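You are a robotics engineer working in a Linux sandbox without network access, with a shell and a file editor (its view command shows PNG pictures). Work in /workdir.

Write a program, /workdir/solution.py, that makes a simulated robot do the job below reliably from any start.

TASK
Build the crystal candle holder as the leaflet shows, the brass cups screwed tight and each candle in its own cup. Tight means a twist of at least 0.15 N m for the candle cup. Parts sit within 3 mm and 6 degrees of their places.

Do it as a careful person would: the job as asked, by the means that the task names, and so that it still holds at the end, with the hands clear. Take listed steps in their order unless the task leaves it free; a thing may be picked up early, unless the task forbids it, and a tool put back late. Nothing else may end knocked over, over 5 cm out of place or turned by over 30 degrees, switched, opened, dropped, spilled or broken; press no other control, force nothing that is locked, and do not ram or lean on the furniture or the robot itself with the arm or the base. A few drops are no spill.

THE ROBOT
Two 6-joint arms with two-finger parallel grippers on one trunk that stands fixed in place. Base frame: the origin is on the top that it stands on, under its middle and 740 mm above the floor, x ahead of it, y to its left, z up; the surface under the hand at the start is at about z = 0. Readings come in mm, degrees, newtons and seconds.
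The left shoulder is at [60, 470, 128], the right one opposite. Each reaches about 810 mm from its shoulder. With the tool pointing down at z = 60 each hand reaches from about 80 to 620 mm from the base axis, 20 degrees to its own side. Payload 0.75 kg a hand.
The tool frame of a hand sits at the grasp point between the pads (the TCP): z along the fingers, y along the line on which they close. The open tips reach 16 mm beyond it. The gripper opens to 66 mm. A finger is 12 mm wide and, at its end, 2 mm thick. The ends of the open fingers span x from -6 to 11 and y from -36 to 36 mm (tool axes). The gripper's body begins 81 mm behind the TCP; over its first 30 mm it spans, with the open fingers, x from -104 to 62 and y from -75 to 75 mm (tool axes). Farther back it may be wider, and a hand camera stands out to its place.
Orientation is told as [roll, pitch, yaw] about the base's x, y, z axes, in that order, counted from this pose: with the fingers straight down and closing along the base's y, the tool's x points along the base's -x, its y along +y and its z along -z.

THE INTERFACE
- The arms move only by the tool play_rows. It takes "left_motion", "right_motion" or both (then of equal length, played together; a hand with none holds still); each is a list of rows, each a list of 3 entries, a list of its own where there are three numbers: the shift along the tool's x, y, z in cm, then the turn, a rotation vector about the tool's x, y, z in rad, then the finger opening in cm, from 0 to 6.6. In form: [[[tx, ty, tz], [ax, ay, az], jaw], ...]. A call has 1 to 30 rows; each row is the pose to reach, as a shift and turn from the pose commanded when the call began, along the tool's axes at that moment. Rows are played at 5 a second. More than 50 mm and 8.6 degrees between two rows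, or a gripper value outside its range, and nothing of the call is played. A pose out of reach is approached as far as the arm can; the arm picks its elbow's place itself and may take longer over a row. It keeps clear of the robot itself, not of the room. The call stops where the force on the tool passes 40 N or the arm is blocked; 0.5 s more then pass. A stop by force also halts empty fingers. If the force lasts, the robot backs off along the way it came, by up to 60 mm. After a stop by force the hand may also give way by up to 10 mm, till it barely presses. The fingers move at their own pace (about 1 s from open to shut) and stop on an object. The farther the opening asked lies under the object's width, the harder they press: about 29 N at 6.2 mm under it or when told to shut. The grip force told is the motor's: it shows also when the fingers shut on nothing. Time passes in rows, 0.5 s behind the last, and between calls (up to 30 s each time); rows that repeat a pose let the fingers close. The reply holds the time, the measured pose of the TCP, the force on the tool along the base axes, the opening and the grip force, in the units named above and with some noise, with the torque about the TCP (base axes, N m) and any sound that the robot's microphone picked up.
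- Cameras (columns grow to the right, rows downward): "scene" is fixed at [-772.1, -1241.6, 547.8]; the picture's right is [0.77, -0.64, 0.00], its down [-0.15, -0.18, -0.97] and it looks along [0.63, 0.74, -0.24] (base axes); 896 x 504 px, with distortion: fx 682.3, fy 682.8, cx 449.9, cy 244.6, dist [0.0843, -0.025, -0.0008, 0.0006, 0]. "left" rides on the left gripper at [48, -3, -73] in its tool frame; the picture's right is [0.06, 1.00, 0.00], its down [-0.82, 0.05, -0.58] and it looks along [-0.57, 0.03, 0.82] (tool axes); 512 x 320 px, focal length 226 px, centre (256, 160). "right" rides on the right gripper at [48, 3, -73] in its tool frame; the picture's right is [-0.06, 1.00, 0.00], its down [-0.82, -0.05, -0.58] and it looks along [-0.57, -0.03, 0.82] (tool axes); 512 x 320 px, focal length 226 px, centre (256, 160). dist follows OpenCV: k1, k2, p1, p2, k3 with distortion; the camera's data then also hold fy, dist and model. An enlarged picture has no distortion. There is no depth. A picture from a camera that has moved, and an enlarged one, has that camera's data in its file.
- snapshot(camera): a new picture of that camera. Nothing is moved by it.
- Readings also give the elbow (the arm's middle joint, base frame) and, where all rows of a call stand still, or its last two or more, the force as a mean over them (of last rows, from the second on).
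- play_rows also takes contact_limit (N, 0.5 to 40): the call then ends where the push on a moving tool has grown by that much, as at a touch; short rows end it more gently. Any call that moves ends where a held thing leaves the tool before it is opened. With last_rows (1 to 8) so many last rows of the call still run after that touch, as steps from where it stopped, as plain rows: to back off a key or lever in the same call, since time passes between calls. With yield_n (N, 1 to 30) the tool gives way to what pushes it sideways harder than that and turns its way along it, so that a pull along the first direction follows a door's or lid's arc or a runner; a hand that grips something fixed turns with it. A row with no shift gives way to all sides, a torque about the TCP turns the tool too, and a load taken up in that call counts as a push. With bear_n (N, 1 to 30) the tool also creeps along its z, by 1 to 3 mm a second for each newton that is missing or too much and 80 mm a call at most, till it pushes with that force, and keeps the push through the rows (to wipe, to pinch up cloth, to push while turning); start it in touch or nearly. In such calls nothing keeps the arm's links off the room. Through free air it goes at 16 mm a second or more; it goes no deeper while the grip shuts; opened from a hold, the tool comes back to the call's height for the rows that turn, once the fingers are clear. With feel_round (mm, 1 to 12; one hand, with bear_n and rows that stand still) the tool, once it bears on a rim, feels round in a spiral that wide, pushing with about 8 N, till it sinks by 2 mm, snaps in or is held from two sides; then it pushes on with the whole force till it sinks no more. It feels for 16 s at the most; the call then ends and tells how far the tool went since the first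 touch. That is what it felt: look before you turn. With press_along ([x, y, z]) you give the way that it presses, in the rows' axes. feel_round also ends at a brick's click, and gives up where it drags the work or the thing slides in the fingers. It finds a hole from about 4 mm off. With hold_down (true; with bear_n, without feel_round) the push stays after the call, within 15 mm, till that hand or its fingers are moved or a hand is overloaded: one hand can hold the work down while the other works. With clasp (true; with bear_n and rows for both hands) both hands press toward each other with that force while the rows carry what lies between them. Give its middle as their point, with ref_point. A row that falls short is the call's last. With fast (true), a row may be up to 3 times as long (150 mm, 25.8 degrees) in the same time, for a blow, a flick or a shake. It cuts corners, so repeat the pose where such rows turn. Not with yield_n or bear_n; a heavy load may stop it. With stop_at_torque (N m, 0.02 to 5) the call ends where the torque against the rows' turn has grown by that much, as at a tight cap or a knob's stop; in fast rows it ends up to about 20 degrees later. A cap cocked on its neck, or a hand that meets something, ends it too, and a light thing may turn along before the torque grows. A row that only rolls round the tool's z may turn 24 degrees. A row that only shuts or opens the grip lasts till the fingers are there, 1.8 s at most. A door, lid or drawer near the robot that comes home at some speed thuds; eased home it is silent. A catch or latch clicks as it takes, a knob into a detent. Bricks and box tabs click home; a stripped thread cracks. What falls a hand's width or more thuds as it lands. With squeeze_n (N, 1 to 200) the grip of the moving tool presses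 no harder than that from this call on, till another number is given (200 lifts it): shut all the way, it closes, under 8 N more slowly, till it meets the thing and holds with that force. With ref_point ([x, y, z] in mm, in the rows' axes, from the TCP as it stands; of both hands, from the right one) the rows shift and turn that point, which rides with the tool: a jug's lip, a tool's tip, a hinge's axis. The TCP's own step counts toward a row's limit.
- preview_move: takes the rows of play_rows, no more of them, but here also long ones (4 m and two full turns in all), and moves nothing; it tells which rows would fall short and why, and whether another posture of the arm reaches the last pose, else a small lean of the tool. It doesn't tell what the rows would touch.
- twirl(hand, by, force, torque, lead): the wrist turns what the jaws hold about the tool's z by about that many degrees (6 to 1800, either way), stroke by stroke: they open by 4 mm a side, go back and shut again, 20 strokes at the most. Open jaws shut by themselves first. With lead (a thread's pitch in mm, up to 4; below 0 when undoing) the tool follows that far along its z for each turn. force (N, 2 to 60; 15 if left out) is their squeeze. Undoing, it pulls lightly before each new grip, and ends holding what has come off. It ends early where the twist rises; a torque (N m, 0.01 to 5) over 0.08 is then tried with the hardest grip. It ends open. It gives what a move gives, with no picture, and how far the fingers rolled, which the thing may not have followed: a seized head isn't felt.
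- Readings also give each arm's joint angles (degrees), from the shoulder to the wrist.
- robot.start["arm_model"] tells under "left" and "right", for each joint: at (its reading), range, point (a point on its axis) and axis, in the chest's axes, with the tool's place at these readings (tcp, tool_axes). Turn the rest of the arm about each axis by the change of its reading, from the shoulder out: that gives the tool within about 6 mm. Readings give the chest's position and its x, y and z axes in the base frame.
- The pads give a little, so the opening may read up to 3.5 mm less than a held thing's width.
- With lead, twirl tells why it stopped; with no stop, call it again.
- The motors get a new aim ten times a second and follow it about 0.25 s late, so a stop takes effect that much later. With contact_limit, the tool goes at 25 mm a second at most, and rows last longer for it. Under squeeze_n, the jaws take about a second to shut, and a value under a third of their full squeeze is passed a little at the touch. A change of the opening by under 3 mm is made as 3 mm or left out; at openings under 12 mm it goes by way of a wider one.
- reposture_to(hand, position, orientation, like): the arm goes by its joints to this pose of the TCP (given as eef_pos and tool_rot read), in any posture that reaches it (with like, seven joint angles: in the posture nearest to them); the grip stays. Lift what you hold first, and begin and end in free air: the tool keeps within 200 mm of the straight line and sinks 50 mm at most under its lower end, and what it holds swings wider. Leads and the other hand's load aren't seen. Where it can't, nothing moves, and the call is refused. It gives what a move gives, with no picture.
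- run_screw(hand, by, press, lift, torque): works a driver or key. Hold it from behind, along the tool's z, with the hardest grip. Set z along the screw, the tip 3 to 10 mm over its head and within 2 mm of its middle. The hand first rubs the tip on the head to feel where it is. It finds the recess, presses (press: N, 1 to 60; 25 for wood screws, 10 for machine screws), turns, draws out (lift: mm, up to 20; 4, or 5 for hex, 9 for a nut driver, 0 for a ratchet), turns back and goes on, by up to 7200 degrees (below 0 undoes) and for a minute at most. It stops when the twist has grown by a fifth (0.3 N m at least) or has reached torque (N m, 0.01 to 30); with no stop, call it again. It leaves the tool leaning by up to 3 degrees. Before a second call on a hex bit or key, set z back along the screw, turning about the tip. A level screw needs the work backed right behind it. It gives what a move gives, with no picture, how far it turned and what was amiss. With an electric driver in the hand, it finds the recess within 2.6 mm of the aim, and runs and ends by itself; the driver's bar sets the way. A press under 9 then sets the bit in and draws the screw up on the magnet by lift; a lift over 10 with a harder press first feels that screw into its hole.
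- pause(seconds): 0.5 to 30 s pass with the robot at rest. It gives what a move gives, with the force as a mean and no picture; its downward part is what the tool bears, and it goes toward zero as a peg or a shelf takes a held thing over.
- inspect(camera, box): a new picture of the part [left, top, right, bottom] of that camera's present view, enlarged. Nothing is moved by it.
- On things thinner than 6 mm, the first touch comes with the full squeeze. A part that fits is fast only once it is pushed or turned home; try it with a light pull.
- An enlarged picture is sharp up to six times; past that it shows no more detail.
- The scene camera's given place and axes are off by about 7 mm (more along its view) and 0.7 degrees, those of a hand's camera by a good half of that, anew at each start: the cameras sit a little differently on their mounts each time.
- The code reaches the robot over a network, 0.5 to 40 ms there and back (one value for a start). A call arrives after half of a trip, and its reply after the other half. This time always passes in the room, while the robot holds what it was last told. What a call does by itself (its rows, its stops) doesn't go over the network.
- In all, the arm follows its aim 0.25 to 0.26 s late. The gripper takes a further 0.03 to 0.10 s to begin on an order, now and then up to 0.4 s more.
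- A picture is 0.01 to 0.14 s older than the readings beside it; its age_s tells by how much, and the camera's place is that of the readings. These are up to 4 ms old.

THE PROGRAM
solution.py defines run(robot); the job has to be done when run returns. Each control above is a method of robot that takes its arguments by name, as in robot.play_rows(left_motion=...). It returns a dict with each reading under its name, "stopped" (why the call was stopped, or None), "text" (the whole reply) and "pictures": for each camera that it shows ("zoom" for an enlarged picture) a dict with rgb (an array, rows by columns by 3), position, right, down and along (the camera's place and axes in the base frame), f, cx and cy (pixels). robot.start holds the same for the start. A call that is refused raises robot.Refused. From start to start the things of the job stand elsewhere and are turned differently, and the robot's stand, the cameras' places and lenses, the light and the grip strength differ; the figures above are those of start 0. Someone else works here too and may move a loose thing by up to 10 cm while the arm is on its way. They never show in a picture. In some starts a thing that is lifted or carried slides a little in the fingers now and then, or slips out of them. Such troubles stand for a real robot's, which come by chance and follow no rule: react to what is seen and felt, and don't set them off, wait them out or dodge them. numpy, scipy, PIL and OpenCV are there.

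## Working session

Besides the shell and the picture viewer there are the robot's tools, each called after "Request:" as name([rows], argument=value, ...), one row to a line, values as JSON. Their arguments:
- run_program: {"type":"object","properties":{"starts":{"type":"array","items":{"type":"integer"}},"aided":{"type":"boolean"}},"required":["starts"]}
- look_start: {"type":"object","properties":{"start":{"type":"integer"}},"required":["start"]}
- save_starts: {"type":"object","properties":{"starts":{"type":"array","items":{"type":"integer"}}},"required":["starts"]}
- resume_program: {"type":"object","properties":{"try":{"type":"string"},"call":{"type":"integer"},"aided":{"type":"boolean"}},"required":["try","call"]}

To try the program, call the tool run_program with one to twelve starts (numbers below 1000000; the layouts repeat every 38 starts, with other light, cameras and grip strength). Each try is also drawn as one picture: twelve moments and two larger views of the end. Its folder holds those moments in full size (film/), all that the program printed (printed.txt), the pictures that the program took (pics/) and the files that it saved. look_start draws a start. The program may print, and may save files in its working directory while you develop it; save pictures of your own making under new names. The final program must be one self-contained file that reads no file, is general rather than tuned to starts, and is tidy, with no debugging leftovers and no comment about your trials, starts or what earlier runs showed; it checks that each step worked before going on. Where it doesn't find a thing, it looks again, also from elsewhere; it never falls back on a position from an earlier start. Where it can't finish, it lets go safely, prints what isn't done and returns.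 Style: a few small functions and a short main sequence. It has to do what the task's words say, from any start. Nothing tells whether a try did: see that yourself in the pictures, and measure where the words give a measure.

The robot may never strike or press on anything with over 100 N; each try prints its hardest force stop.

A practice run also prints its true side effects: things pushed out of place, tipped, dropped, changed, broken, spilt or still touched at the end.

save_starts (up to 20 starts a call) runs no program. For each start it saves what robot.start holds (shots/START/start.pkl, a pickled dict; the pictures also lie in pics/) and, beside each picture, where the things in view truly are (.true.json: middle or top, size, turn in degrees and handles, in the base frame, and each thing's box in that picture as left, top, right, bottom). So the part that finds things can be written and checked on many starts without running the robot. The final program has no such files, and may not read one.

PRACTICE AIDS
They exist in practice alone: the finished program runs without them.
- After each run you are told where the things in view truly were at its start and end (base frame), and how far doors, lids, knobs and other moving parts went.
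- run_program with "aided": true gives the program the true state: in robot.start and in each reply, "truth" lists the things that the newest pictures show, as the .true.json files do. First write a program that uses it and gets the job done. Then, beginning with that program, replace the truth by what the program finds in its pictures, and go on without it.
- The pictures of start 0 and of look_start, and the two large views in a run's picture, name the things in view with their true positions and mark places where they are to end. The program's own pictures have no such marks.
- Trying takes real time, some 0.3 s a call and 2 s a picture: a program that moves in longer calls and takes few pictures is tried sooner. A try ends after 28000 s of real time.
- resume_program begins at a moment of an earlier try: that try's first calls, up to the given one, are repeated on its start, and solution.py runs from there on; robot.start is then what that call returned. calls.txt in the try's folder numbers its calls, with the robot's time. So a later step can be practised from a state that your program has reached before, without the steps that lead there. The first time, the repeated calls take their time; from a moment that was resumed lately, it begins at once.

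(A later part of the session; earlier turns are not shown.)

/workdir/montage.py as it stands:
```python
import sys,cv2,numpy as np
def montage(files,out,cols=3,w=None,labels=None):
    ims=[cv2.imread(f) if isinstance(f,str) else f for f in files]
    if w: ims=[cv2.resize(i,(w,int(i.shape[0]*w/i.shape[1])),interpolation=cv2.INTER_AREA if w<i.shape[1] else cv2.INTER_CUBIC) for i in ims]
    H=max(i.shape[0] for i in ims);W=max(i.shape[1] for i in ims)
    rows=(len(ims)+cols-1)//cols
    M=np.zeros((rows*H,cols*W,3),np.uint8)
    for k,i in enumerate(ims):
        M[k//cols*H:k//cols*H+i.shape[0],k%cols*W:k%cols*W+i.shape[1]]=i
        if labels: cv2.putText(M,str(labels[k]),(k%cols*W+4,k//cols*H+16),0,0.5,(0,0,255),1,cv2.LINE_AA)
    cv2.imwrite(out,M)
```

```bash
cd /workdir && cat src/c_calib.py src/d_shape.py src/e_room.py
```

```text
# ---------------------------------------------------------------- calibration on the mat's grid

MAT_TOP, GRID = 9.0, 20.0
SURVEY = {
    "left": [[-3, -13, 86, -25, 89, -155], [-52, -15, 101, -22, 70, -128], [-12, -12, 80, -3, 110, 13],
             [-36, -9, 85, 33, 102, 58], [-28, 9, 57, -15, 106, 95], [-61, -14, 87, -16, 106, 70],
             [-62, -13, 81, 2, 111, 127], [-67, -14, 93, 27, 78, 136], [-2, -29, 103, -11, 109, 80]],
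    "right": [[27, -33, 100, 0, 108, -71], [84, -20, 97, -31, 84, -111], [51, 8, 57, 4, 111, -70],
              [29, 11, 57, 11, 109, -3], [62, -28, 98, 19, 111, 24], [48, -27, 106, 32, 84, 85],
              [42, 16, 54, 31, 105, 141], [43, 7, 64, -7, 81, 139], [5, -23, 103, 29, 77, 126]]}
PARKED = rad([0, -15, 90, 0, 100, 0])
ERROR_SPREAD = np.r_[rad([3, 0.7, 0.7, 5, 4, 3]), 15, 15, 1, 4, 4, 4, rad([0.4, 0.4, 0.3, 0.5, 0.5])]


def mat_colour(rgb):
    r, g, b = cv2.split(cv2.GaussianBlur(rgb.astype(np.float32), (0, 0), 2))
    total = r + g + b + 1
    return ((g - r) / total > 0.06) & ((g - b) / total > -0.05) & (total > 90)


def grid_marks(picture):
    """Pieces of the mat's thin light lines: both ends of each, as rays in the camera's axes."""
    grey = cv2.GaussianBlur(np.log(picture.rgb.sum(2, dtype=np.float32) + 20), (0, 0), 1.5)
    gx, gy, xx, xy, yy = (cv2.Sobel(grey, cv2.CV_32F, a, b) / (8 if a + b == 1 else 4)
                          for a, b in ((1, 0), (0, 1), (2, 0), (1, 1), (0, 2)))
    spread = np.hypot((xx - yy) / 2, xy)
    crest, flank = (xx + yy) / 2 - spread, (xx + yy) / 2 + spread
    normal = np.exp(0.5j * np.arctan2(-2 * xy, yy - xx))
    off = -(gx * normal.real + gy * normal.imag) / np.minimum(crest, -1e-6)
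    on = cv2.erode(mat_colour(picture.rgb) * picture.seamless, np.ones((9, 9))) > 0
    on &= (crest < -0.004) & (np.abs(flank) < -0.3 * crest) & (np.abs(off) < 0.7)
    count, label = cv2.connectedComponents(on.astype(np.uint8))
    v, u = np.nonzero(on)
    point, label = u + 1j * v + (off * normal)[on], label[on]
    size = np.bincount(label, minlength=count)

    def mean(values):
        return (np.bincount(label, values.real, count) + 1j * np.bincount(label, values.imag, count)) / np.maximum(size, 1)

    middle = mean(point)
    along, scatter = mean((point - middle[label]) ** 2), mean(np.abs(point - middle[label]) ** 2).real
    good = (np.abs(along) > 16) & (scatter - np.abs(along) < 0.5)
    ends = (middle + np.sqrt(3 * along) * [[-1], [1]] - complex(*picture.centre))[:, good].T / picture.f
    return np.stack([ends.real, ends.imag, np.ones(ends.shape)], axis=-1)


def calibrate(arm, pictures):
    """Fit the arm's errors so that the grid is square and regular in all views.

    Returns the share of the marks that then lie on the grid."""
    marks = [(picture, grid_marks(picture)) for picture in pictures]

    def on_mat(error):
        arm.error = error
        ends = []
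        for picture, rays in marks:
            picture.place(arm)
            rays = rays @ picture.pose[:3, :3].T
            ends.append(picture.eye[:2] + rays[..., :2] * (MAT_TOP - picture.eye[2]) / np.minimum(rays[..., 2:], -0.05))
        return np.concatenate(ends)

    def bearings(error):
        return np.angle(np.diff(on_mat(error), axis=1)[:, 0] @ [1, 1j])

    def places(error):
        return on_mat(error)[square, :, family[square]]

    def misfit(ends):
        return np.r_[(ends.mean(1) + GRID / 2) % GRID - GRID / 2, ends[:, 0] - ends[:, 1]]

    def fit(residual, error, scales):
        for scale in scales:
            error = gauss_newton(residual, error, ERROR_SPREAD, scale, weight=0.5)
        return error

    def scales(widths):
        return [np.repeat([width, 0.3], square.sum()) for width in widths]

    level = fit(lambda error: np.sin(4 * bearings(error)) / 4, np.zeros(17), [0.3, 0.1, 0.04, 0.02])
    square = np.abs(np.sin(2 * bearings(level))) < 0.15
    family = (np.abs(np.cos(bearings(level))) > 0.7).astype(int)
    at_level, slopes = places(level), jacobian(places, level, ERROR_SPREAD)

    def roughly(error):
        return misfit(at_level + slopes @ ((error - level) / ERROR_SPREAD))

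    doubt = ERROR_SPREAD * np.r_[0.2, 0.5, 0.5, 0.02, 0.05, 0.2, 0.5, 0.5, np.ones(4), np.zeros(5)]
    guesses = level + np.random.default_rng(0).normal(size=(40, 17)) * doubt
    best = min((fit(roughly, guess, scales([5, 2])) for guess in guesses),
               key=lambda error: np.minimum(np.abs(roughly(error)), 2).sum())
    error = fit(lambda error: misfit(places(error)), best, scales([2, 1, 0.5]))
    error[6:8] = (error[6:8] + GRID / 2) % GRID - GRID / 2
    share = np.mean(np.abs(misfit(places(error))[:square.sum()]) < 1)
    for picture in pictures:
        picture.place(arm)
    return share


def jacobian(function, x, steps):
    y = function(x)
    return np.stack([function(x + 1e-4 * step) - y for step in np.diag(steps)], axis=-1) / 1e-4


def gauss_newton(residual, x, spread, scale, weight=1.0, rounds=3):
    """Robust least squares; x is expected within `spread` of zero, residuals within `scale`."""
    for _ in range(rounds):
        r, J = residual(x) / scale, jacobian(lambda x: residual(x) / scale, x, spread)
        w = weight / (1 + r * r) ** 1.5
        x = x - spread * np.linalg.solve(J.T @ (J * w[:, None]) + np.eye(len(x)), J.T @ (w * r) + x / spread)
    return x
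# ---------------------------------------------------------------- the parts, and fitting them to pictures

class Shape:
    """A solid of revolution. Its outline (radius, height) runs from the top's inside round to the bottom's."""

    def __init__(self, name, outline, smooth=False):
        self.name, self.outline, self.smooth = name, np.array(outline, float), smooth
        self.radius, self.top = self.outline.max(0)
        self.bottom = self.outline[:, 1].min()
        self.solid = np.zeros((int((self.top - self.bottom) * 4) + 4, int(self.radius * 4) + 3), np.uint8)
        cv2.fillPoly(self.solid, [np.round(self.cell(*self.outline.T)).astype(np.int32)], 1)
        self.solid = cv2.erode(self.solid, np.ones((3, 3)))

    def cell(self, r, z):
        return np.stack([r, z - self.bottom + 0.25], axis=-1) * 4

    def hides(self, points, eye):
        """Which of these points the solid hides from the eye (all in its own axes)."""
        way = points[:, None] + unit(eye - points)[:, None] * np.linspace(0.8, 7.5, 28)[:, None] ** 2
        cells = np.round(self.cell(norm(way[..., :2], axis=-1), way[..., 2])).astype(int)
        cells = np.clip(cells, 0, np.array(self.solid.shape[::-1]) - 1)
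        return self.solid[cells[..., 1], cells[..., 0]].any(1)

    @functools.cache
    def contour(self, distance, elevation):
        """Points on the edges seen from an eye in the x-z plane, each with the edge's direction (n by 6)."""
        return self.edges(distance * np.array([np.cos(elevation), 0, np.sin(elevation)]))

    def edges(self, eye):
        pieces = [flanks(a, b, eye) for a, b in itertools.pairwise(self.outline) if b[1] < a[1]]
        for i in np.nonzero(self.outline[:, 0])[0]:
            circle = ring(*self.outline[i])
            if self.smooth:
                circle = circle[faces(circle, *self.outline[i - 1:i + 1], eye) != faces(circle, *self.outline[i:i + 2], eye)]
            pieces.append(circle)
        edges = np.concatenate(pieces)
        return edges[~self.hides(edges[:, :3], eye)]


class Ball(Shape):
    """A glass ball with two flats and a bore: its silhouette and the bore are what shows."""

    def edges(self, eye):
        near, a = self.radius / norm(eye), np.linspace(0, 2 * np.pi, 120, endpoint=False)[:, None]
        outward = np.cos(a) * Y + np.sin(a) * np.cross(unit(eye), Y)
        circle = np.c_[self.radius * (near * unit(eye) + np.sqrt(1 - near ** 2) * outward), np.cross(unit(eye), outward)]
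        flats = np.r_[ring(*self.outline[0]), ring(*self.outline[-1])]
        rims = (np.sign(flats[:, 2]) * eye[2] > self.top) != (flats[:, :3] @ eye > self.radius ** 2)
        return np.r_[circle[np.abs(circle[:, 2]) < self.top], flats[rims], flanks((3.6, 18), (3.6, -18), eye),
                     ring(4.6, self.top), ring(4.6, self.bottom)]


def ring(r, z):
    a = np.linspace(0, 2 * np.pi, int(np.clip(3 * r, 12, 60)), endpoint=False)
    return np.c_[r * np.cos(a), r * np.sin(a), z + 0 * a, -np.sin(a), np.cos(a), 0 * a]


def faces(circle, a, b, eye):
    """Where on this circle the cone from outline point a to b is turned toward the eye."""
    normals = (a[1] - b[1]) * unit(circle[:, :3] * [1, 1, 0]) + (b[0] - a[0]) * UP
    return (normals * (eye - circle[:, :3])).sum(1) > 0


def flanks(a, b, eye):
    """The two straight silhouette lines of the cone from outline point a to b."""
    cosine = (a[0] + (b[0] - a[0]) * (eye[2] - a[1]) / (b[1] - a[1])) / (eye[0] + 1e-9)
    if abs(cosine) >= 1:
        return np.zeros((0, 6))
    start, end = (np.array([r * cosine, r * np.sqrt(1 - cosine ** 2), z]) for r, z in (a, b))
    count = int(norm(np.cross(end - start, unit(eye))) / 2 + 0.5)
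    line = np.c_[np.linspace(start, end, 2 * count + 1)[1::2], np.tile(unit(end - start), (count, 1))]
    return np.r_[line, line * [1, -1, 1, 1, -1, 1]]


BALL = Ball("ball", [(12, 19), (22.5, 0), (12, -19)])
SPOOL = Shape("spool", [(3.6, 6), (4.6, 7), (12, 7), (13, 4), (10.3, 0.5), (10.3, -0.5), (13, -4), (12, -7),
                        (4.6, -7), (3.6, -6)])
DISH = Shape("dish", [(3.6, 0), (4.6, 1), (21, 1), (25.5, 7), (27, 7), (27, 1.5), (13, -5), (12, -7),
                      (4.6, -7), (3.6, -6)])
CUP = Shape("cup", [(0, -3), (11.2, -3), (11.2, 15.5), (12.4, 17), (14.9, 17), (14.9, -5), (10.6, -17),
                    (4.5, -17), (3.3, -15.8), (0, -9)])
CANDLE = Shape("candle", [(0, 45), (3.5, 45), (10.5, 35), (10.5, -45), (0, -45)], smooth=True)
COLLAR = Shape("collar", [(3, 0), (14.5, 0), (14.5, -2), (12, -6), (19, -10.5), (19, -14), (0, -14)])
RODS = {name: Shape("rod", [(0, 0), (2.2, 0), (3, -0.8), (3, -length), (0, -length)])
        for name, length in dict(medium=107, tall=159, short=55).items()}


class Part:
    """A shape at a place."""

    def __init__(self, shape, centre, axis=UP, score=0.0):
        self.shape, self.centre, self.axis, self.score = shape, np.array(centre, float), axis, score

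    def moved(self, T):
        return Part(self.shape, apply(T, self.centre), T[:3, :3] @ self.axis, self.score)

    def nudged(self, step):
        """Shifted by the first three numbers and turned by the last three."""
        return Part(self.shape, self.centre + step[:3], turn(step[3:]) @ self.axis)

    def contour(self, eye):
        sight = eye - self.centre
        level = unit(sight - sight @ self.axis * self.axis + 1e-3 * across(self.axis)[0])
        axes = np.array([level, np.cross(self.axis, level), self.axis])
        elevation = np.round((np.pi / 2 - angle(sight, self.axis)) / 0.04) * 0.04
        edges = self.shape.contour(np.exp(np.round(np.log(norm(sight)) * 8) / 8), elevation)
        return self.centre + edges[:, :3] @ axes, edges[:, 3:] @ axes


def agreement(parts, pictures, steps, blur):
    """How well the pictures' edges follow the parts' (0 to 1) after each of these small common steps."""
    total, count = np.zeros(len(steps)), 0
    middle = np.mean([part.centre for part in parts], axis=0)
    for picture in pictures:
        points, alongs = (np.concatenate(v) for v in zip(*(part.contour(picture.eye) for part in parts)))
        shown = picture.shows(points)
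        if shown.sum() < 8:
            continue
        points, alongs = points[shown], alongs[shown]
        pixels = picture.project(points)
        direction = unit(picture.project(points + 0.1 * alongs) - pixels) @ [1, 1j]
        motions = np.r_[np.repeat(np.eye(3)[:, None], len(points), 1), np.cross(np.eye(3)[:, None], points - middle)]
        slopes = (picture.project(points + 1e-3 * motions) - pixels) / 1e-3
        places = pixels + np.tensordot(steps, slopes, 1)
        edges = picture.edges_at(places, blur * np.median(norm(slopes[:3], axis=-1).max(0)))
        total -= (edges @ np.conj(direction) ** 2).real
        count += len(points)
    return total / max(count, 30)


def outermost(parts, pictures, steps, blur):
    """Agreement for glass close by, which shows rings inside its outline too, but none outside it."""
    nearer = np.r_[2.5 * unit(pictures[0].eye - parts[0].centre), 0, 0, 0]
    outside = np.maximum(0, agreement(parts, pictures, steps + nearer, blur)) if blur < 0.25 else 0
    return agreement(parts, pictures, steps, blur) - outside


def fit(parts, pictures, spread, measure=agreement, rounds=12, finest=0.1):
    """Move the parts together, by about the spread (6 by n) at most, until they match the pictures."""
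    random, spread = np.random.default_rng(0), np.atleast_2d(spread)
    reach = max(part.shape.radius for part in parts)
    done, width = np.zeros(len(spread)), np.eye(len(spread))
    for _ in range(rounds):
        tries = random.normal(size=(300, len(spread))) @ width
        steps = tries @ spread
        blur = max(finest, 0.3 * (steps * np.r_[1, 1, 1, np.full(3, reach)]).std(0).max())
        scores = measure(parts, pictures, steps, blur)
        scores -= 0.005 * scores.max() * norm(done + tries, axis=1) ** 2
        best = tries[np.argsort(-scores)[:20]]
        done += best.mean(0)
        width = np.linalg.cholesky(0.8 * np.atleast_2d(np.cov(best.T)) + 0.2 * width.T @ width).T
        step, middle = best.mean(0) @ spread, np.mean([part.centre for part in parts], axis=0)
        move = frame(middle + step[:3] - turn(step[3:]) @ middle, turn(step[3:]))
        parts = [part.moved(move) for part in parts]
    for part in parts:
        part.score = measure([part], pictures, np.zeros((1, 6)), finest)[0]
    return parts


def freedom(shift, tilt=0.0, axis=UP):
    """A spread for `fit`: shifts along x, y and z, and tilts of the axis."""
    rows = np.r_[np.c_[np.diag(np.broadcast_to(shift, 3)), np.zeros((3, 3))],
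                 np.c_[np.zeros((2, 3)), tilt * np.array(across(axis))]]
    return rows[rows.any(1)]




# ---------------------------------------------------------------- keeping clear of things

def block(centre, half, radius=0.0, R=np.eye(3)):
    """A box, widened in its own plan by a radius: with no half sizes in x and y, a cylinder."""
    return np.r_[centre, half, radius, R.ravel()]


def box(low, high):
    return block(np.add(low, high) / 2, np.subtract(high, low) / 2)


def envelope(part):
    shape = part.shape
    middle = part.centre + part.axis * (shape.top + shape.bottom) / 2
    return block(middle, [0, 0, (shape.top - shape.bottom) / 2], shape.radius, swing(UP, part.axis))


def distances(points, blocks):
    """How far each point lies outside the nearest block."""
    nearest = np.full(points.shape[:-1], np.inf)
    for b in blocks:
        x, y, z = np.moveaxis(np.abs((points - b[:3]) @ b[7:].reshape(3, 3)) - b[3:6], -1, 0)
        flat = np.hypot(np.maximum(x, 0), np.maximum(y, 0)) + np.minimum(np.maximum(x, y), 0) - b[6]
        outside = np.hypot(np.maximum(flat, 0), np.maximum(z, 0)) + np.minimum(np.maximum(flat, z), 0)
        nearest = np.minimum(nearest, outside)
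    return nearest


def hand_spheres(jaw, held=None):
    """Spheres (x, y, z, radius in the tool's axes) that cover the hand and what it holds."""
    finger = [(-3.5, 3.5, 1.5, 13.5, 2.5), (-5, 5.5, 4, 6, 4), (-7.5, 8, 7.5, -5, 6), (-10, 11, 11, -16, 8),
              (-13, 15, 14, -28, 10), (-14, 18, 17, -42, 12), (-10, 12, 17, -58, 13), (-10, 12, 17, -74, 13)]
    spheres = [(x, side * (jaw / 2 + y), z, r) for *xs, y, z, r in finger for x in xs for side in (-1, 1)]
    spheres += [(x, y, -92, 13) for x in (-11, 11) for y in np.linspace(-63, 63, 9)]
    spheres += [(0, 0, z, 32) for z in (-115, -150, -190)] + [(52, 0, -84, 15), (32, 0, -87, 7)]
    spheres += [(x, y, z, 17) for x, z in ((-102, -112), (-80, -122)) for y in (-10, 10)]
    spheres += [(-55, 0, -130, 18), (-30, 0, -95, 10)]
    if held:
        u, v = across(held.axis)
        ring = [0 * u] + [held.shape.radius * (np.cos(a) * u + np.sin(a) * v) for a in np.arange(8) * np.pi / 4]
        levels = np.linspace(held.shape.bottom, held.shape.top, 3)
        spheres += [(*(held.centre + z * held.axis + out), 0) for z in levels for out in ring]
    return np.array(spheres, float)


def clearances(arm, way, spheres, blocks):
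    """For each of these joint readings, the room left round the fingertips and round the rest of the arm."""
    centres = []
    for q in way:
        tool, joints, _ = chain(arm.side, q + arm.error[:6])
        centres.append(np.r_[apply(tool, spheres[:, :3]), np.linspace(joints[2], joints[3], 8)])
    room = distances(apply(arm.base(), centres), blocks) - np.r_[spheres[:, 3], 50, np.full(7, 32)]
    return room[:, :8].min(1), room[:, 8:].min(1)


def joint_room(q):
    """How far, in degrees, the joints are from the ends of their ranges."""
    return np.degrees(np.minimum(q - LOWEST, HIGHEST - q).min(axis=-1))


def spaced(corners):
    """Joint readings close to each other along straight pieces."""
    reach = np.array([550, 600, 450, 220, 220, 120])
    return np.concatenate([np.linspace(a, b, int(norm((b - a) * reach) / 15) + 2) for a, b in zip(corners, corners[1:])])


def routes(arm, goal, spheres, blocks, margin=22.0):
    """Clear ways to the goal (joint readings), each given by its corners: first the plain ones."""
    start, random = arm.joints(), np.random.default_rng(0)
    ends = np.minimum(*clearances(arm, [start, goal], spheres, blocks)) - 2

    def raised(q, lift, scatter):
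        return arm.joints(shifted(arm.pose_at(q), lift * UP)) + random.normal(size=6) * scatter

    plain = sorted(itertools.product((0, 50, 110, 180, 260), repeat=2), key=sum)
    wild = [(*random.uniform(0, 260, 2), rad(scatter)) for scatter in np.linspace(3, 25, 300)]
    for first, last, scatter in [(*lifts, 0) for lifts in plain] + wild:
        corners = np.clip([raised(start, first, scatter), raised(goal, last, scatter)], LOWEST + 0.05, HIGHEST - 0.02)
        way = spaced([start, *corners, goal])
        gone = np.r_[0, np.cumsum(norm(np.diff([forward(arm.side, q)[:3, 3] for q in way], axis=0), axis=1))]
        needed = np.minimum(margin, np.minimum(ends[0] + 0.15 * gone, ends[1] + 0.15 * (gone[-1] - gone)))
        if np.all(np.minimum(*clearances(arm, way, spheres, blocks)) > needed):
            yield [start, *corners, goal]
```

```bash
cd /workdir && cat src/f_find.py src/g_bench.py lab.py mk.py resume.py x.py lg.sh
```

```text
# ---------------------------------------------------------------- finding things

CELL = 2.0
PLAN = np.stack(np.meshgrid(np.arange(-110, 700, CELL), np.arange(-420, 540, CELL), indexing="ij"), axis=-1)
COLLAR_TOP, ROD_PITCH, RACK_FLOOR, RACK_PITCH = 42.5, 100.0, 14.0, 45.0


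def plan_points(z):
    return np.dstack([PLAN, np.broadcast_to(z, PLAN.shape[:2])])


def overlooks(picture, points):
    """Which of the points the picture shows from above, rather than from the side."""
    return picture.shows(points) & (unit(picture.eye - points)[..., 2] > 0.65)


def showing(pictures, point):
    return [picture for picture in pictures if overlooks(picture, np.array([point]))[0]]


def find_mat(pictures):
    """Two opposite corners of the mat."""
    points, votes = plan_points(MAT_TOP), 0
    for picture in pictures:
        pixels = picture.project(points).astype(np.float32)
        on_mat = cv2.remap(mat_colour(picture.rgb).astype(np.uint8), pixels, None, cv2.INTER_NEAREST)
        votes = votes + overlooks(picture, points) * np.where(on_mat, 2, -1)
    mask = ndimage.binary_opening(votes > 0, iterations=2)
    if mask.sum() < 5000:
        raise Trouble("the mat is not to be seen")
    rows, columns = [np.nonzero(size > 0.3 * size.max())[0][[0, -1]] for size in (mask.sum(1), mask.sum(0))]
    return PLAN[rows, columns]


def search(parts, pictures, reach, step=2.0):
    """Shift the parts over the bench, by up to `reach`, to where they match the pictures best."""
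    line = np.arange(-reach, reach + 0.1, step)
    steps = np.array([[x, y, 0, 0, 0, 0] for x in line for y in line])
    scores = agreement(parts, pictures, steps, 0.7 * step).reshape(len(line), -1)
    scores -= np.maximum(*(np.quantile(scores, 0.25, axis, keepdims=True) for axis in (0, 1)))  # long straight edges
    return [Part(part.shape, part.centre + steps[scores.argmax(), :3], part.axis, scores.max()) for part in parts]


def sweep(parts, pictures, mat, name):
    """Search the whole mat for a group of parts that is given round the origin."""
    tiles = itertools.product(np.arange(mat[0, 0] + 50, mat[1, 0], 60), np.arange(mat[0, 1] + 90, mat[1, 1] - 60, 60))
    finds = [search([part.moved(frame([x, y, 0])) for part in parts], showing(pictures, [x, y, 60]), 30, 3)
             for x, y in tiles]
    spread = np.r_[freedom([3, 3, 0.5]), [[0, 0, 0, 0, 0, 0.01]]]
    finds = [fit(found, pictures, spread) for found in sorted(finds, key=lambda found: -found[0].score)[:3]]
    best = max(finds, key=lambda found: sum(part.score for part in found))
    if np.mean([part.score for part in best]) < 0.18:
        raise Trouble(f"the {name} are not to be seen")
    return best


def find_rods(pictures, mat):
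    """The three rods, each placed by its tip."""
    feet = COLLAR_TOP * UP + ROD_PITCH * np.array([Y, 0 * Y, -Y])
    parts = [Part(rod, foot - rod.bottom * UP) for rod, foot in zip(RODS.values(), feet)]
    return dict(zip(RODS, sweep(parts + [Part(COLLAR, foot) for foot in feet], pictures, mat, "rods")))


def find_candles(pictures, mat):
    """The candles in their rack, told apart by how much redder than green they are."""
    def redness(candle):
        spot = candle.centre + 28 * UP
        colours = np.array([p.rgb[tuple(p.project(spot)[::-1].astype(int))] for p in showing(pictures, spot)]) + 1.0
        return np.median(colours[:, 0] / colours[:, 1])

    row = [Part(CANDLE, [0, n * RACK_PITCH, RACK_FLOOR - CANDLE.bottom]) for n in (-1, 0, 1)]
    return dict(zip(("green", "cream", "pink"), sorted(sweep(row, pictures, mat, "candles"), key=redness)))


def align(arms, pictures):
    """The grid leaves each arm's place open by whole squares; the holder, which both see, settles that."""
    mat = find_mat(pictures)
    left, right = (find_rods([p for p in pictures if p.side == arm.side], mat)["tall"].centre[:2] for arm in arms)
    arms[1].error[6:8] += GRID * np.round((left - right) / GRID)
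    common = (arms[0].error[6:8] + arms[1].error[6:8]) / 2
    for arm in arms:
        arm.error[6:8] -= common
        for picture in pictures:
            if picture.side == arm.side:
                picture.place(arm)


def slanting_edges(pictures, heights):
    """The edges at these heights that run askew in the plan, as those of the mat and the grain do not."""
    points, field, count = plan_points(heights), 0, 0
    for picture in pictures:
        seen, pixels = overlooks(picture, points), picture.project(points)
        along_x = unit(picture.project(points + X) - pixels) @ [1, 1j]
        edges = picture.edges_at(pixels, picture.f / (picture.eye[2] - 20))
        field, count = field + seen * (edges * np.conj(along_x) ** 2).imag, count + seen
    return field / np.sqrt(count * (count + 1.0) + 1e-6)


def roundness(edges, radius):
    """For each cell of the plan, how much the edges circle round it at about this radius."""
    offset = CELL * (np.arange(-18, 19)[:, None] - 1j * np.arange(-18, 19))
    band = np.exp(-((np.abs(offset) - radius) / 2.5) ** 2)
    return cv2.filter2D(edges, -1, 2 * band * np.sin(2 * np.angle(offset)) / band.sum())


def brassiness(pictures, heights):
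    """For each cell of the plan, how much yellower than the bench the pictures are at these heights."""
    points, total, count = plan_points(heights), np.zeros(heights.shape), 0
    for picture in pictures:
        seen, pixels = overlooks(picture, points), picture.project(points).astype(np.float32)
        r, g, b = cv2.split(np.log(cv2.remap(cv2.blur(picture.rgb, (5, 5)), pixels, None, cv2.INTER_LINEAR) + 15.0))
        wood = seen & (r > g + 0.05)
        if wood.sum() > 500:
            total, count = total + seen * np.clip(g - b - np.median((g - b)[wood]), 0, 0.5), count + seen
    return cv2.GaussianBlur(total / np.maximum(count, 1), (0, 0), 3)


def peaks(strength, least):
    """The places in the plan where the strength peaks, strongest first."""
    peak = (strength == ndimage.maximum_filter(strength, 15)) & (strength > least)
    return PLAN[peak][np.argsort(-strength[peak])]


def level(mat, place):
    return MAT_TOP * np.all((place > mat[0]) & (place < mat[1]), axis=-1)


def resting(shape, place, ground, azimuth=0.0, tilt=0.0):
    """The shape as it stands on the ground with its axis leaning so."""
    r, z = shape.outline.T
    height = np.max(r * np.sin(tilt) - z * np.cos(tilt))
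    if shape is BALL and np.cos(tilt) * shape.radius < shape.top:
        height = shape.radius
    return Part(shape, np.r_[place, ground + height], turn(azimuth * UP) @ turn(tilt * Y) @ UP)


def ways_to_lie(shape, place, mat):
    """Upright, on its side, or leaning off the mat's edge."""
    ways = [(ground, 0, 0) for ground in {level(mat, place + step) for step in (-14, 0, 14)}]
    lying = {BALL: itertools.chain(itertools.product(range(0, 360, 40), [55]), itertools.product(range(0, 180, 30), [90])),
             SPOOL: itertools.product(range(0, 180, 15), [90]), CUP: itertools.product(range(0, 360, 15), [90])}
    ways += [(level(mat, place), *way) for way in lying.get(shape, ())]
    for azimuth, outward in zip((0, 90, 180, 270), (X, Y, -X, -Y)):
        if level(mat, place - shape.radius * outward[:2]) > level(mat, place + shape.radius * outward[:2]):
            ways += [(0, azimuth, tilt) for tilt in (14, 26, 38)]
    return [resting(shape, place, ground, *rad(angles)) for ground, *angles in ways]


def refit(part, pictures, shift):
    """Fit a part that lies on the bench, leaving it only the freedom that it has there."""
    if part.axis[2] == 1:
        spread = freedom([shift, shift, 0.3])
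    elif abs(part.axis[2]) < 1e-6 and part.shape is not BALL:
        spread = np.r_[freedom([shift, shift, 0.3]), [[0, 0, 0, 0, 0, 0.12]]]
    else:
        spread = freedom([shift, shift, 2.5 if part.axis[2] > 0.75 else 0.3], 0.15, part.axis)
    return fit([part], pictures, spread)[0]


def examine(shapes, place, mat, pictures, reach=16):
    """The part that best explains what the pictures show near this place."""
    def merit(part):
        return part.score + 0.02 * (part.axis[2] == 1)

    rough = [search([way], pictures, reach)[0] for shape in shapes for way in ways_to_lie(shape, place, mat)]
    rough = sorted(rough, key=merit, reverse=True)
    return max((refit(part, pictures, 1.5) for part in rough[:4 if rough[0].score > 0.08 else 1]), key=merit)


def find_loose(pictures, mat, vacant):
    """All balls, spools, dishes and cups that seem to lie in the vacant cells of the plan, likeliest first."""
    def at(place, shapes):
        views = showing(pictures, [*place, 20])
        part = examine(shapes, place, mat, views)
        part.score *= len(views) / (len(views) + 0.5)
        return part

    ground = level(mat, PLAN)
    parts = [at(place, [CUP]) for place in peaks(brassiness(pictures, ground + 17) * vacant, 0.16)[:4]]
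    high, low = slanting_edges(pictures, ground + 19), slanting_edges(pictures, ground + 14)
    strength = np.max([1.3 * roundness(high, 22.5), roundness(high, 16), roundness(low, 13)], axis=0)
    others = [at(place, [BALL, SPOOL, DISH]) for place in peaks(strength * vacant, 0.06)[:32]]
    for part in sorted(others, key=lambda part: -part.score):
        if all(norm(part.centre - p.centre) > 0.8 * (part.shape.radius + p.shape.radius) for p in parts):
            parts.append(part)
    return sorted((part for part in parts if part.score > 0.08), key=lambda part: -part.score)


# ---------------------------------------------------------------- what is where

STOCK = {BALL: 6, SPOOL: 3, DISH: 3, CUP: 3, CANDLE: 3}


class Bench:
    """The things on the bench, as far as the pictures have shown them."""

    def __init__(self, pictures):
        self.mat = find_mat(pictures)
        self.rods = find_rods(pictures, self.mat)
        self.candles = find_candles(pictures, self.mat)
        self.rack = np.mean([candle.centre for candle in self.candles.values()], axis=0)
        self.stacks = {name: [] for name in self.rods}
        self.seen = []
        self.take_stock(pictures)

    def take_stock(self, pictures):
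        found = find_loose(pictures, self.mat, distances(plan_points(22.0), self.furniture()) > 10)
        self.seen = [part for part in found if distances(part.centre, self.furniture()) > part.shape.radius - 3]

    def loose(self, shape):
        """The likeliest of the parts seen, as many as there are left of their kind."""
        used = sum(part.shape is shape for stack in self.stacks.values() for part in stack)
        return [part for part in self.seen if part.shape is shape][:STOCK[shape] - used]

    def furniture(self):
        """The base, the rack, the leaflet, the window, the wall, and the robot's mast and feet."""
        x, y, _ = self.rods["tall"].centre
        blocks = [block([x, y, 0], [0, 102, 29], 48), block([*self.rack[:2], 0], [23, 73, 38]),
                  block([x + 205, y + 8, 125], [12, 210, 155], R=turn(rad(30) * Y)),
                  box([x + 200, y - 200, 0], [x + 320, y + 220, 130]), box([x + 310, -900, 0], [1500, 900, 900]),
                  box([-900, y + 575, 0], [1500, 900, 900]), block([-5, 0, 0], [0, 0, 600], 50)]
        for x, y, _ in SHOULDER.values():
            blocks += [block([x, y, 0], [0, 0, 28], 105), block([x, y, 0], [0, 0, 175], 58),
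                       block([x - 110, y, 0], [70, 75, 90])]
        return blocks

    def ground(self):
        return [box([-900, -900, -100], [1500, 900, 0]), box([*self.mat[0], -100], [*self.mat[1], MAT_TOP])]

    def obstacles(self, arm, without=None):
        parts = [part for shape in STOCK for part in self.loose(shape)] + list(self.candles.values())
        parts += [part for stack in self.stacks.values() for part in stack] + list(self.rods.values())
        parts += [Part(COLLAR, [*rod.centre[:2], COLLAR_TOP]) for rod in self.rods.values()]
        other_arm = block(-SHOULDER[arm.side] * Y, [600, 120, 600])
        return self.furniture() + self.ground() + [other_arm] + [envelope(p) for p in parts if p is not without]

    def seat(self, shape, rod):
        """Where the next part on this rod belongs."""
        rise = {BALL: 38, SPOOL: 14, DISH: 8, CUP: 14}
        floor = COLLAR_TOP + sum(rise[part.shape] for part in self.stacks[rod])
        return Part(shape, [*self.rods[rod].centre[:2], floor - shape.bottom])

    def rod_under(self, goal):
        return next((name for name, rod in self.rods.items() if norm(rod.centre[:2] - goal.centre[:2]) < 10), None)

    def entry(self, goal):
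        """How far above its goal a part meets the rod's tip or the cup's rim."""
        rod = self.rod_under(goal)
        if rod is None:
            return 0.0
        return self.rods[rod].centre[2] + 25 * (goal.shape is CANDLE) - goal.centre[2] - goal.shape.bottom

    def height_to_clear(self, part):
        """How far a part has to rise to come free of the rod that it may be on."""
        return self.entry(part) + HOVER

    def free_spots(self, shape):
        """The shape, standing at places with room round them; first those that both arms reach."""
        places = PLAN[::5, ::5].reshape(-1, 2)
        places = places[np.all([level(self.mat, places + step) == level(self.mat, places) for step in (-35, 35)], 0)]
        things = self.furniture() + [envelope(part) for kind in STOCK for part in self.loose(kind)]
        room = distances(np.c_[places, np.full(len(places), 20.0)], things) - shape.radius
        far = np.max([norm(places - shoulder[:2], axis=1) for shoulder in SHOULDER.values()], axis=0)
        spots = []
        for i in np.argsort(far - 3 * np.minimum(room, 60) + 2 * np.maximum(0, 160 - norm(places, axis=1))):
            if room[i] > 20 and places[i, 0] > 60 and all(norm(places[i] - spot) > 45 for spot in spots):
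                spots.append(places[i])
        return [resting(shape, spot, level(self.mat, spot)) for spot in spots]

    def replace(self, old, new):
        """Note that a part has turned up elsewhere, or (None) is no longer loose."""
        self.seen = [new] * (new is not None and new.shape is not CANDLE) + [part for part in self.seen if part is not old]
        self.candles = {colour: new if candle is old else candle for colour, candle in self.candles.items()
                        if new or candle is not old}


import pickle,time,os
np.set_printoptions(precision=2,suppress=True,linewidth=200)
def dump(name,obj):
    def conv(o):
        if isinstance(o,Picture): return dict(PIC={k:(cv2.imencode('.png',v)[1] if k in('rgb','seamless') else v) for k,v in o.__dict__.items() if k not in('clear','edges')})
        if isinstance(o,Part): return dict(PART=(o.shape.name,o.centre,o.axis,o.score))
        if isinstance(o,(list,tuple)): return [conv(x) for x in o]
        if isinstance(o,dict): return {k:conv(v) for k,v in o.items()}
        return o
    pickle.dump(conv(obj),open(name,'wb'))
NC=[0]; T0=time.time(); LOOKS=[]
def log(*a): open('log.txt','a').write(' '.join(map(str,a))+'\n')
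def pp(p): return f'{p.shape.name} {p.centre.round(1)} ax {p.axis} s {p.score:.2f}'
class Counting:
    def __init__(s,r): s.r=r; s.start=r.start; s.Refused=r.Refused
    def __getattr__(s,n):
        def f(**k):
            NC[0]+=1; r=getattr(s.r,n)(**k)
            if n=='preview_move' and 'every row' not in r['text']: log('    preview',r['text'][:230].replace('\n',' '))
            return r
        return f
_call=Arm.call
def logged(self,name,**k):
    r=_call(self,name,**k); rows=k.get(self.side+'_motion',[])
    extra=[l for l in self.reading['text'].splitlines() if not l.startswith(('left_','right_','chest','time_s')) and 'joints allow' not in l]
    log(f"    #{NC[0]} t{self.reading['time_s']:.0f} {self.side[0]} {name} { {a:b for a,b in k.items() if 'motion' not in a and name!='reposture_to'} or ''} r{len(rows)} p{self.pose()[:3,3].round(1)} q{np.degrees(self.read_joints()).round()} F{self.get('contact_force')} M{self.get('wrist_torque')} w{self.width()} {extra or ''}")
    return r
Arm.call=logged
def wrap(name,before=None,after=None):
    f=globals()[name]
    def g(*a,**k):
        if before: before(*a,**k)
        try: r=f(*a,**k)
        except Trouble as t:
            log(f'  !! {name}: {t}'); raise
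        if after: after(r,*a,**k)
        return r
    globals()[name]=g
_look_at=Arm.look_at
def look_at(self,*a):
    p=_look_at(self,*a); p.n=NC[0]; LOOKS[:]=[p]; return p
Arm.look_at=look_at
def keep(tag,pics,**k):
    os.makedirs('looks',exist_ok=True); dump(f'looks/{pics[-1].n:04d}_{tag}.pkl',dict(pics=pics,**k))
def _bench(self,pictures,init=Bench.__init__):
    init(self,pictures); log('rods',[r.centre for r in self.rods.values()],'candles',[c.centre for c in self.candles.values()])
Bench.__init__=_bench
wrap('align',before=lambda arms,pics:dump('survey.pkl',dict(V={a.side:[p for p in pics if p.side==a.side] for a in arms},err={a.side:a.error for a in arms})),after=lambda r,arms,pics:log('errors',[a.error.round(5).tolist() for a in arms]))
wrap('calibrate',after=lambda r,*a:log('calibrate',round(r,3)))
def save_state(bench,arms,shape,*r):
    log('STEP',shape.name,*r,f'call {NC[0]} real {time.time()-T0:.0f}')
    os.makedirs('states',exist_ok=True)
    dump(f'states/{NC[0]}.pkl',dict(bench=bench.__dict__,arms=[{k:v for k,v in a.__dict__.items() if k!='robot'} for a in arms],step=(shape.name,)+r))
wrap('assemble',before=save_state)
wrap('choose',after=lambda r,*a:log(f'  plan {r[0].ease:.2f} {r[0].arm.side} {pp(r[0].part)} slant {np.degrees(angle(-r[0].pose[:3,2],r[0].part.axis)):.0f} -> {r[0].goal.centre.round(1)}'))
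wrap('locate',before=lambda b,p,pics:keep('locate',pics,part=p,mat=b.mat),after=lambda r,b,p,pics:log(f'  locate {pp(r)} moved {r.centre-p.centre}'))
H=[0]
def _hand(r,arm):
    h,r=H[0],arm.held; keep('hand',LOOKS,held=h,out=r); log(f'  in hand {pp(r)} moved {r.centre-h.centre} {np.degrees(np.cross(h.axis,r.axis))} world {pp(r.moved(arm.pose()))}')
wrap('look_in_hand',before=lambda arm:H.__setitem__(0,arm.held),after=_hand)
wrap('check_seat',after=lambda r,arm,g:(keep('seat',LOOKS,goal=g,out=r),log(f'  seat {pp(r)} off {r.centre-g.centre}')))
for _n in('take','put','choose'): wrap(_n)
wrap('recover',before=lambda *a:log('RECOVER'))
wrap('feel_round',before=lambda *a:log('FEEL'))
_stock=Bench.take_stock
def take_stock(self,pics):
    dump(f'stock{NC[0]}.pkl',dict(pics=pics,bench=self.__dict__)) if NC[0]>170 else 0
    _stock(self,pics)
    for s in STOCK:
        for p in self.loose(s): log('  stock',pp(p))
Bench.take_stock=take_stock
_follow=Arm.follow; CTRL=[]
def follow(self,way,*a,**k):
    _follow(self,way,*a,**k); e=(self.pose()-self.pose_at(way[-1]))[:3,3]
    log(f'          err {e.round(1)} trim {np.degrees(self.trim)}')
    open('ctrl.txt','a').write(repr([self.side,self.joints().tolist(),solve(self.side,self.aim).tolist(),self.heading.tolist(),list(map(float,way[-1])),self.held.shape.name if self.held else ''])+'\n')
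Arm.follow=follow
_run=run
def run(robot): _run(Counting(robot))
def restore(robot,path):
    S={s.name:s for s in STOCK}
    def conv(o):
        if isinstance(o,dict) and 'PART' in o:
            n,c,ax,sc=o['PART']; return Part(S[n] if n in S else min(RODS.values(),key=lambda r:abs(COLLAR_TOP-r.bottom-c[2])),c,ax,sc)
        if isinstance(o,list): return [conv(x) for x in o]
        if isinstance(o,dict): return {k:conv(v) for k,v in o.items()}
        return o
    D=conv(pickle.loads(path)); robot=Counting(robot); NC[0]=D.get('call',0)
    bench=Bench.__new__(Bench); bench.__dict__.update(D['bench'])
    arms=[Arm(robot,s) for s in SHOULDER]
    for a,d in zip(arms,D['arms']): a.__dict__.update(d)
    return bench,arms
"""mk.py [try call [extra.py]]: builds solution.py; with a try and call, one that resumes there"""
import sys,glob,pickle
s=''.join(open(f).read() for f in sorted(glob.glob('/workdir/src/*.py')))+open('/workdir/lab.py').read()
if len(sys.argv)>2:
    D=pickle.load(open(f'/workdir/runs/{sys.argv[1]}/states/{sys.argv[2]}.pkl','rb')); D['call']=int(sys.argv[2])
    s+=f'\nSTATE={pickle.dumps(D)!r}\n'
    s+=open(sys.argv[3]).read() if len(sys.argv)>3 else open('/workdir/resume.py').read()
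open('/workdir/solution.py','w').write(s)
def run(robot):
    bench,arms=restore(robot,STATE)
    for step in STEPS[sum(map(len,bench.stacks.values())):]:
        assemble(bench,arms,*step)
    park(bench,arms)
def run(robot):
    bench,arms=restore(robot,STATE); arm=arms[1]; goal=bench.seat(CUP,'short')
    arm.jaw=0; arm.held=Part(CUP,[2.4,0,17.3],unit(np.array([-.11,.01,-.99]))); arm.anchor()
    lower(arm,goal,1,3); log(offset(arm,goal))
    def raw(aims,**o):
        st=arm.call('play_rows',**arm.rows(aims),**o); arm.aim=aims[-1]
        if st: arm.anchor()
        return st
    def turn_by(deg,rowdeg,**o):
        n=int(abs(deg)/rowdeg+.99); A=arm.aim
        return raw([A@frame([0,0,rad(deg)*(i+1)/n/6.28],turn(rad(deg)*(i+1)/n*UP)) for i in range(n)],**o)
    def centre(q6):
        q=arm.joints(frame(goal.centre+UP*19,DOWN)); q[5]=rad(q6); arm.follow([q]); arm.settle(arm.pose_at(q),.8,4)
    arm.set_jaw(44)
    for k in range(7):
        centre(-150)
        arm.set_jaw(0,squeeze_n=8)
        st=turn_by(300,24,stop_at_torque=0.1)
        if st: break
        arm.set_jaw(44)
        check_seat(arm,goal)
    arm.set_jaw(44); check_seat(arm,goal)
    for sq in (5,8,12):
        centre(-100); arm.set_jaw(0,squeeze_n=sq); log('squeeze',sq,arm.get('finger_force'))
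        for d in (1,1,1,1,2,2,4,8): turn_by(d,2)
        arm.set_jaw(44)
    centre(-100); arm.set_jaw(0,squeeze_n=200); log('undo',arm.get('finger_force'))
    for d in (1,1,1,1,1,1,2,2): turn_by(-d,2)
    log('redo')
    for d in (4,2,2,2,2,2,2,4,4,8,16,32): turn_by(d,2)
    arm.set_jaw(44); check_seat(arm,goal)
#!/bin/bash
# lg.sh run from-pattern count
grep -v preview /workdir/runs/$1/log.txt | sed -n "/$2/,\$p" | python -c "
import sys,re
out=[]
for l in sys.stdin:
    l=l.rstrip()
    if l.strip().startswith('err'): out[-1]+=' '+l.strip().split(' trim')[0]
    else: out.append(l)
for l in out: print(re.sub(r' +',' ',l).replace('play_rows ','').replace('[ ','[').replace('. ',' ').replace('.]',']')[:${4:-260}])
" | head -${3:-60}
```

```bash
cd /workdir && cat dev.py t2.py vh.py; ls runs | tail -12; ls runs/019_start41 runs/019_start41/looks | head -80
```

```text
import os;os.environ["OMP_NUM_THREADS"]=os.environ["OPENBLAS_NUM_THREADS"]="1"
import glob,pickle,time,sys,json
for _f in sorted(glob.glob('/workdir/src/*.py')): exec(compile(open(_f).read(),_f,'exec'))
from montage import montage
np.set_printoptions(precision=2,suppress=True,linewidth=200)
def load(name):
    def conv(o):
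        if isinstance(o,dict) and 'PIC' in o:
            p=Picture.__new__(Picture); p.__dict__.update({k:(cv2.imdecode(v,-1) if k in('rgb','seamless') and v.ndim<3 and min(v.shape+(1,)*(v.ndim==1))==1 else v) for k,v in o['PIC'].items()}); p.__dict__.setdefault('seamless',np.ones(p.rgb.shape[:2],np.uint8)); return p
        if isinstance(o,(list,tuple)): return [conv(x) for x in o]
        if isinstance(o,dict): return {k:conv(v) for k,v in o.items()}
        return o
    return conv(pickle.load(open(name,'rb')))
class FakeRobot: start={}
def fake(side,err=None):
    a=Arm(FakeRobot,side)
    if err is not None: a.error=err
    return a
def bgr(p): return p.rgb[...,::-1].copy()

def draw(p,parts,gamma=.7,fing=False):
    O=(255*(bgr(p)/255.)**gamma).astype(np.uint8)
    for part in parts:
        pts,_=part.contour(p.eye); ok=p.shows(pts)
        for (u,v),k in zip(p.project(pts),ok):
            if abs(u)<5000 and abs(v)<5000: cv2.circle(O,(int(u*16),int(v*16)),14,(0,0,255) if k else (255,0,0),-1,cv2.LINE_AA,4)
    if fing: cv2.drawContours(O,cv2.findContours(p.clear.astype(np.uint8),cv2.RETR_LIST,cv2.CHAIN_APPROX_NONE)[0],-1,(0,255,0))
    return O
def pp(p): return f'{p.shape.name} {p.centre} tilt {np.degrees(angle(p.axis,UP)):.1f} ax {p.axis} s {p.score:.2f}'
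def survey_of(path):
    D=load(path); arms=[fake(s,D['err'][s].copy()) for s in('left','right')]
    pics=[p for s in('left','right') for p in D['V'][s]]
    return arms,pics
def truth_of(n):
    th={}
    for f in glob.glob(f'/workdir/shots/{n%38}/pics/*.true.json'):
        for t in json.load(open(f))['things']: th[(t['name'],tuple(t['centre']))]=t
    return list(th.values())
def mosaic(pics,z=15):
    P=plan_points(z); best=np.zeros(P.shape[:2]); O=np.zeros(P.shape,np.uint8)
    for p in pics:
        w=p.shows(P)*unit(p.eye-P)[...,2]; m=w>best; best[m]=w[m]
        O[m]=cv2.remap(cv2.blur(bgr(p),(3,3)),p.project(P).astype(np.float32),None,1)[m]
    return O
def aligned(path):
    arms,pics=survey_of(path); align(arms,pics); return arms,pics
cv2.setNumThreads(1)
def crops(pics,c,r=35,size=200,parts=None,k=6):
    out=[]
    for p in sorted(pics,key=lambda p:-unit(p.eye-c)[2]):
        if p.shows(np.array([c]))[0] and len(out)<k:
            u,v=p.project(np.array(c,float)); h=p.f*r/norm(p.eye-c); s=size/2/h
            out.append(cv2.warpAffine(draw(p,parts or [],.9),np.array([[s,0,size/2-s*u],[0,s,size/2-s*v]]),(size,size),flags=cv2.INTER_CUBIC))
    return out+[np.zeros((size,size,3),np.uint8)]*(k-len(out))
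def bench_of(n):
    D=pickle.load(open(f'/workdir/benches/{n}.pkl','rb')); S={s.name:s for s in STOCK}
    B=Bench.__new__(Bench); B.mat=D['mat']; B.rods={k:Part(RODS[k],*p[1:]) for k,p in D['rods'].items()}
    B.candles={k:Part(CANDLE,*p[1:]) for k,p in D['candles'].items()}; B.rack=np.mean([c.centre for c in B.candles.values()],0)
    B.stacks={k:[] for k in B.rods}; B.seen=[Part(S[p[0]],*p[1:]) for p in D['seen']]
    return B,[fake(s,e) for s,e in zip(('left','right'),D['err'])]
_load=load
def load(name):
    S={s.name:s for s in STOCK}
    def conv(o):
        if isinstance(o,dict) and 'PART' in o: return Part(S[o['PART'][0]],*o['PART'][1:])
        if isinstance(o,list): return [conv(x) for x in o]
        if isinstance(o,dict): return {k:conv(v) for k,v in o.items()}
        return o
    return conv(_load(name))
from dev import *
for path in sys.argv[1:]:
    n=int(path.split('start')[1]); t0=time.time()
    arms,pics=aligned(f'{path}/survey.pkl'); t1=time.time()
    B=Bench(pics); mid=B.rods['tall'].centre
    T=truth_of(n); gc=[t for t in T if t['name']=='green candle'][0]['centre']; d=np.r_[mid[:2]-np.array(gc[:2])-[130,82],0]
    print('start',n,d,mid[2].round(1),[(c.centre-d-gc).round(1).tolist()+[round(float(c.score),2)] for k,c in B.candles.items()],(B.mat-mid[:2]).round().tolist())
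    L=B.seen
    for sh,k in((BALL,6),(SPOOL,3),(DISH,3),(CUP,3)):
      for i,f in enumerate([f for f in L if f.shape is sh][:k+1]):
        tt=min(T,key=lambda t:norm(np.array(t['centre'])+d-f.centre)); e=f.centre-d-tt['centre']
        if i>=k or f.score<.2 or f.axis[2]<1 or (norm(e)<20 and (norm(e)>2 or tt['tilt'])): print('  ' if i<k else '  x',f.shape.name,(f.centre-d).round(),f'{np.degrees(angle(f.axis,UP)):.0f} {f.score:.2f}',(f"   <== {tt['name']} {tt['tilt']} {e}" if norm(e)<20 else ''))
    print('   ',[sum(f.shape is s for f in L) for s in(BALL,SPOOL,DISH,CUP)],round(t1-t0),round(time.time()-t1))
    P=lambda p:(p.shape.name,p.centre,p.axis,p.score)
    pickle.dump(dict(err=[a.error for a in arms],mat=B.mat,rods={k:P(p) for k,p in B.rods.items()},candles={k:P(p) for k,p in B.candles.items()},seen=[P(p) for p in B.seen]),open(f'benches/{n}.pkl','wb'))
from dev import *
ims=[]
for f in sys.argv[1:]:
    D=load(f); p=D['pics'][-1]
    parts=[D[k].moved(p.tool) for k in('out',) if k in D] if 'hand' in f else [D.get('out') or D['part']]
    ims+=[bgr(p),draw(p,parts,fing=True)]
cv2.imwrite('v/m.png',np.vstack([np.hstack([cv2.resize(i,(800,500)) for i in ims[k:k+2]]) for k in range(0,len(ims),2)]))
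014_start3
015_start38
015_start41
016_start41
017_start38
017_start41
017_start5
018_start5
019_start38
019_start41
019_start5
020_start38
runs/019_start41:
calls.txt
ctrl.txt
film
film.png
log.txt
looks
pics
printed.txt
solution.py
states
survey.pkl

runs/019_start41/looks:
0166_locate.pkl
0172_locate.pkl
0174_locate.pkl
0182_hand.pkl
0198_seat.pkl
0206_locate.pkl
0209_locate.pkl
0218_hand.pkl
0228_seat.pkl
0234_locate.pkl
0236_locate.pkl
0242_hand.pkl
0263_seat.pkl
0270_locate.pkl
0276_locate.pkl
0282_locate.pkl
0288_locate.pkl
0294_locate.pkl
0300_locate.pkl
0307_locate.pkl
0313_locate.pkl
```

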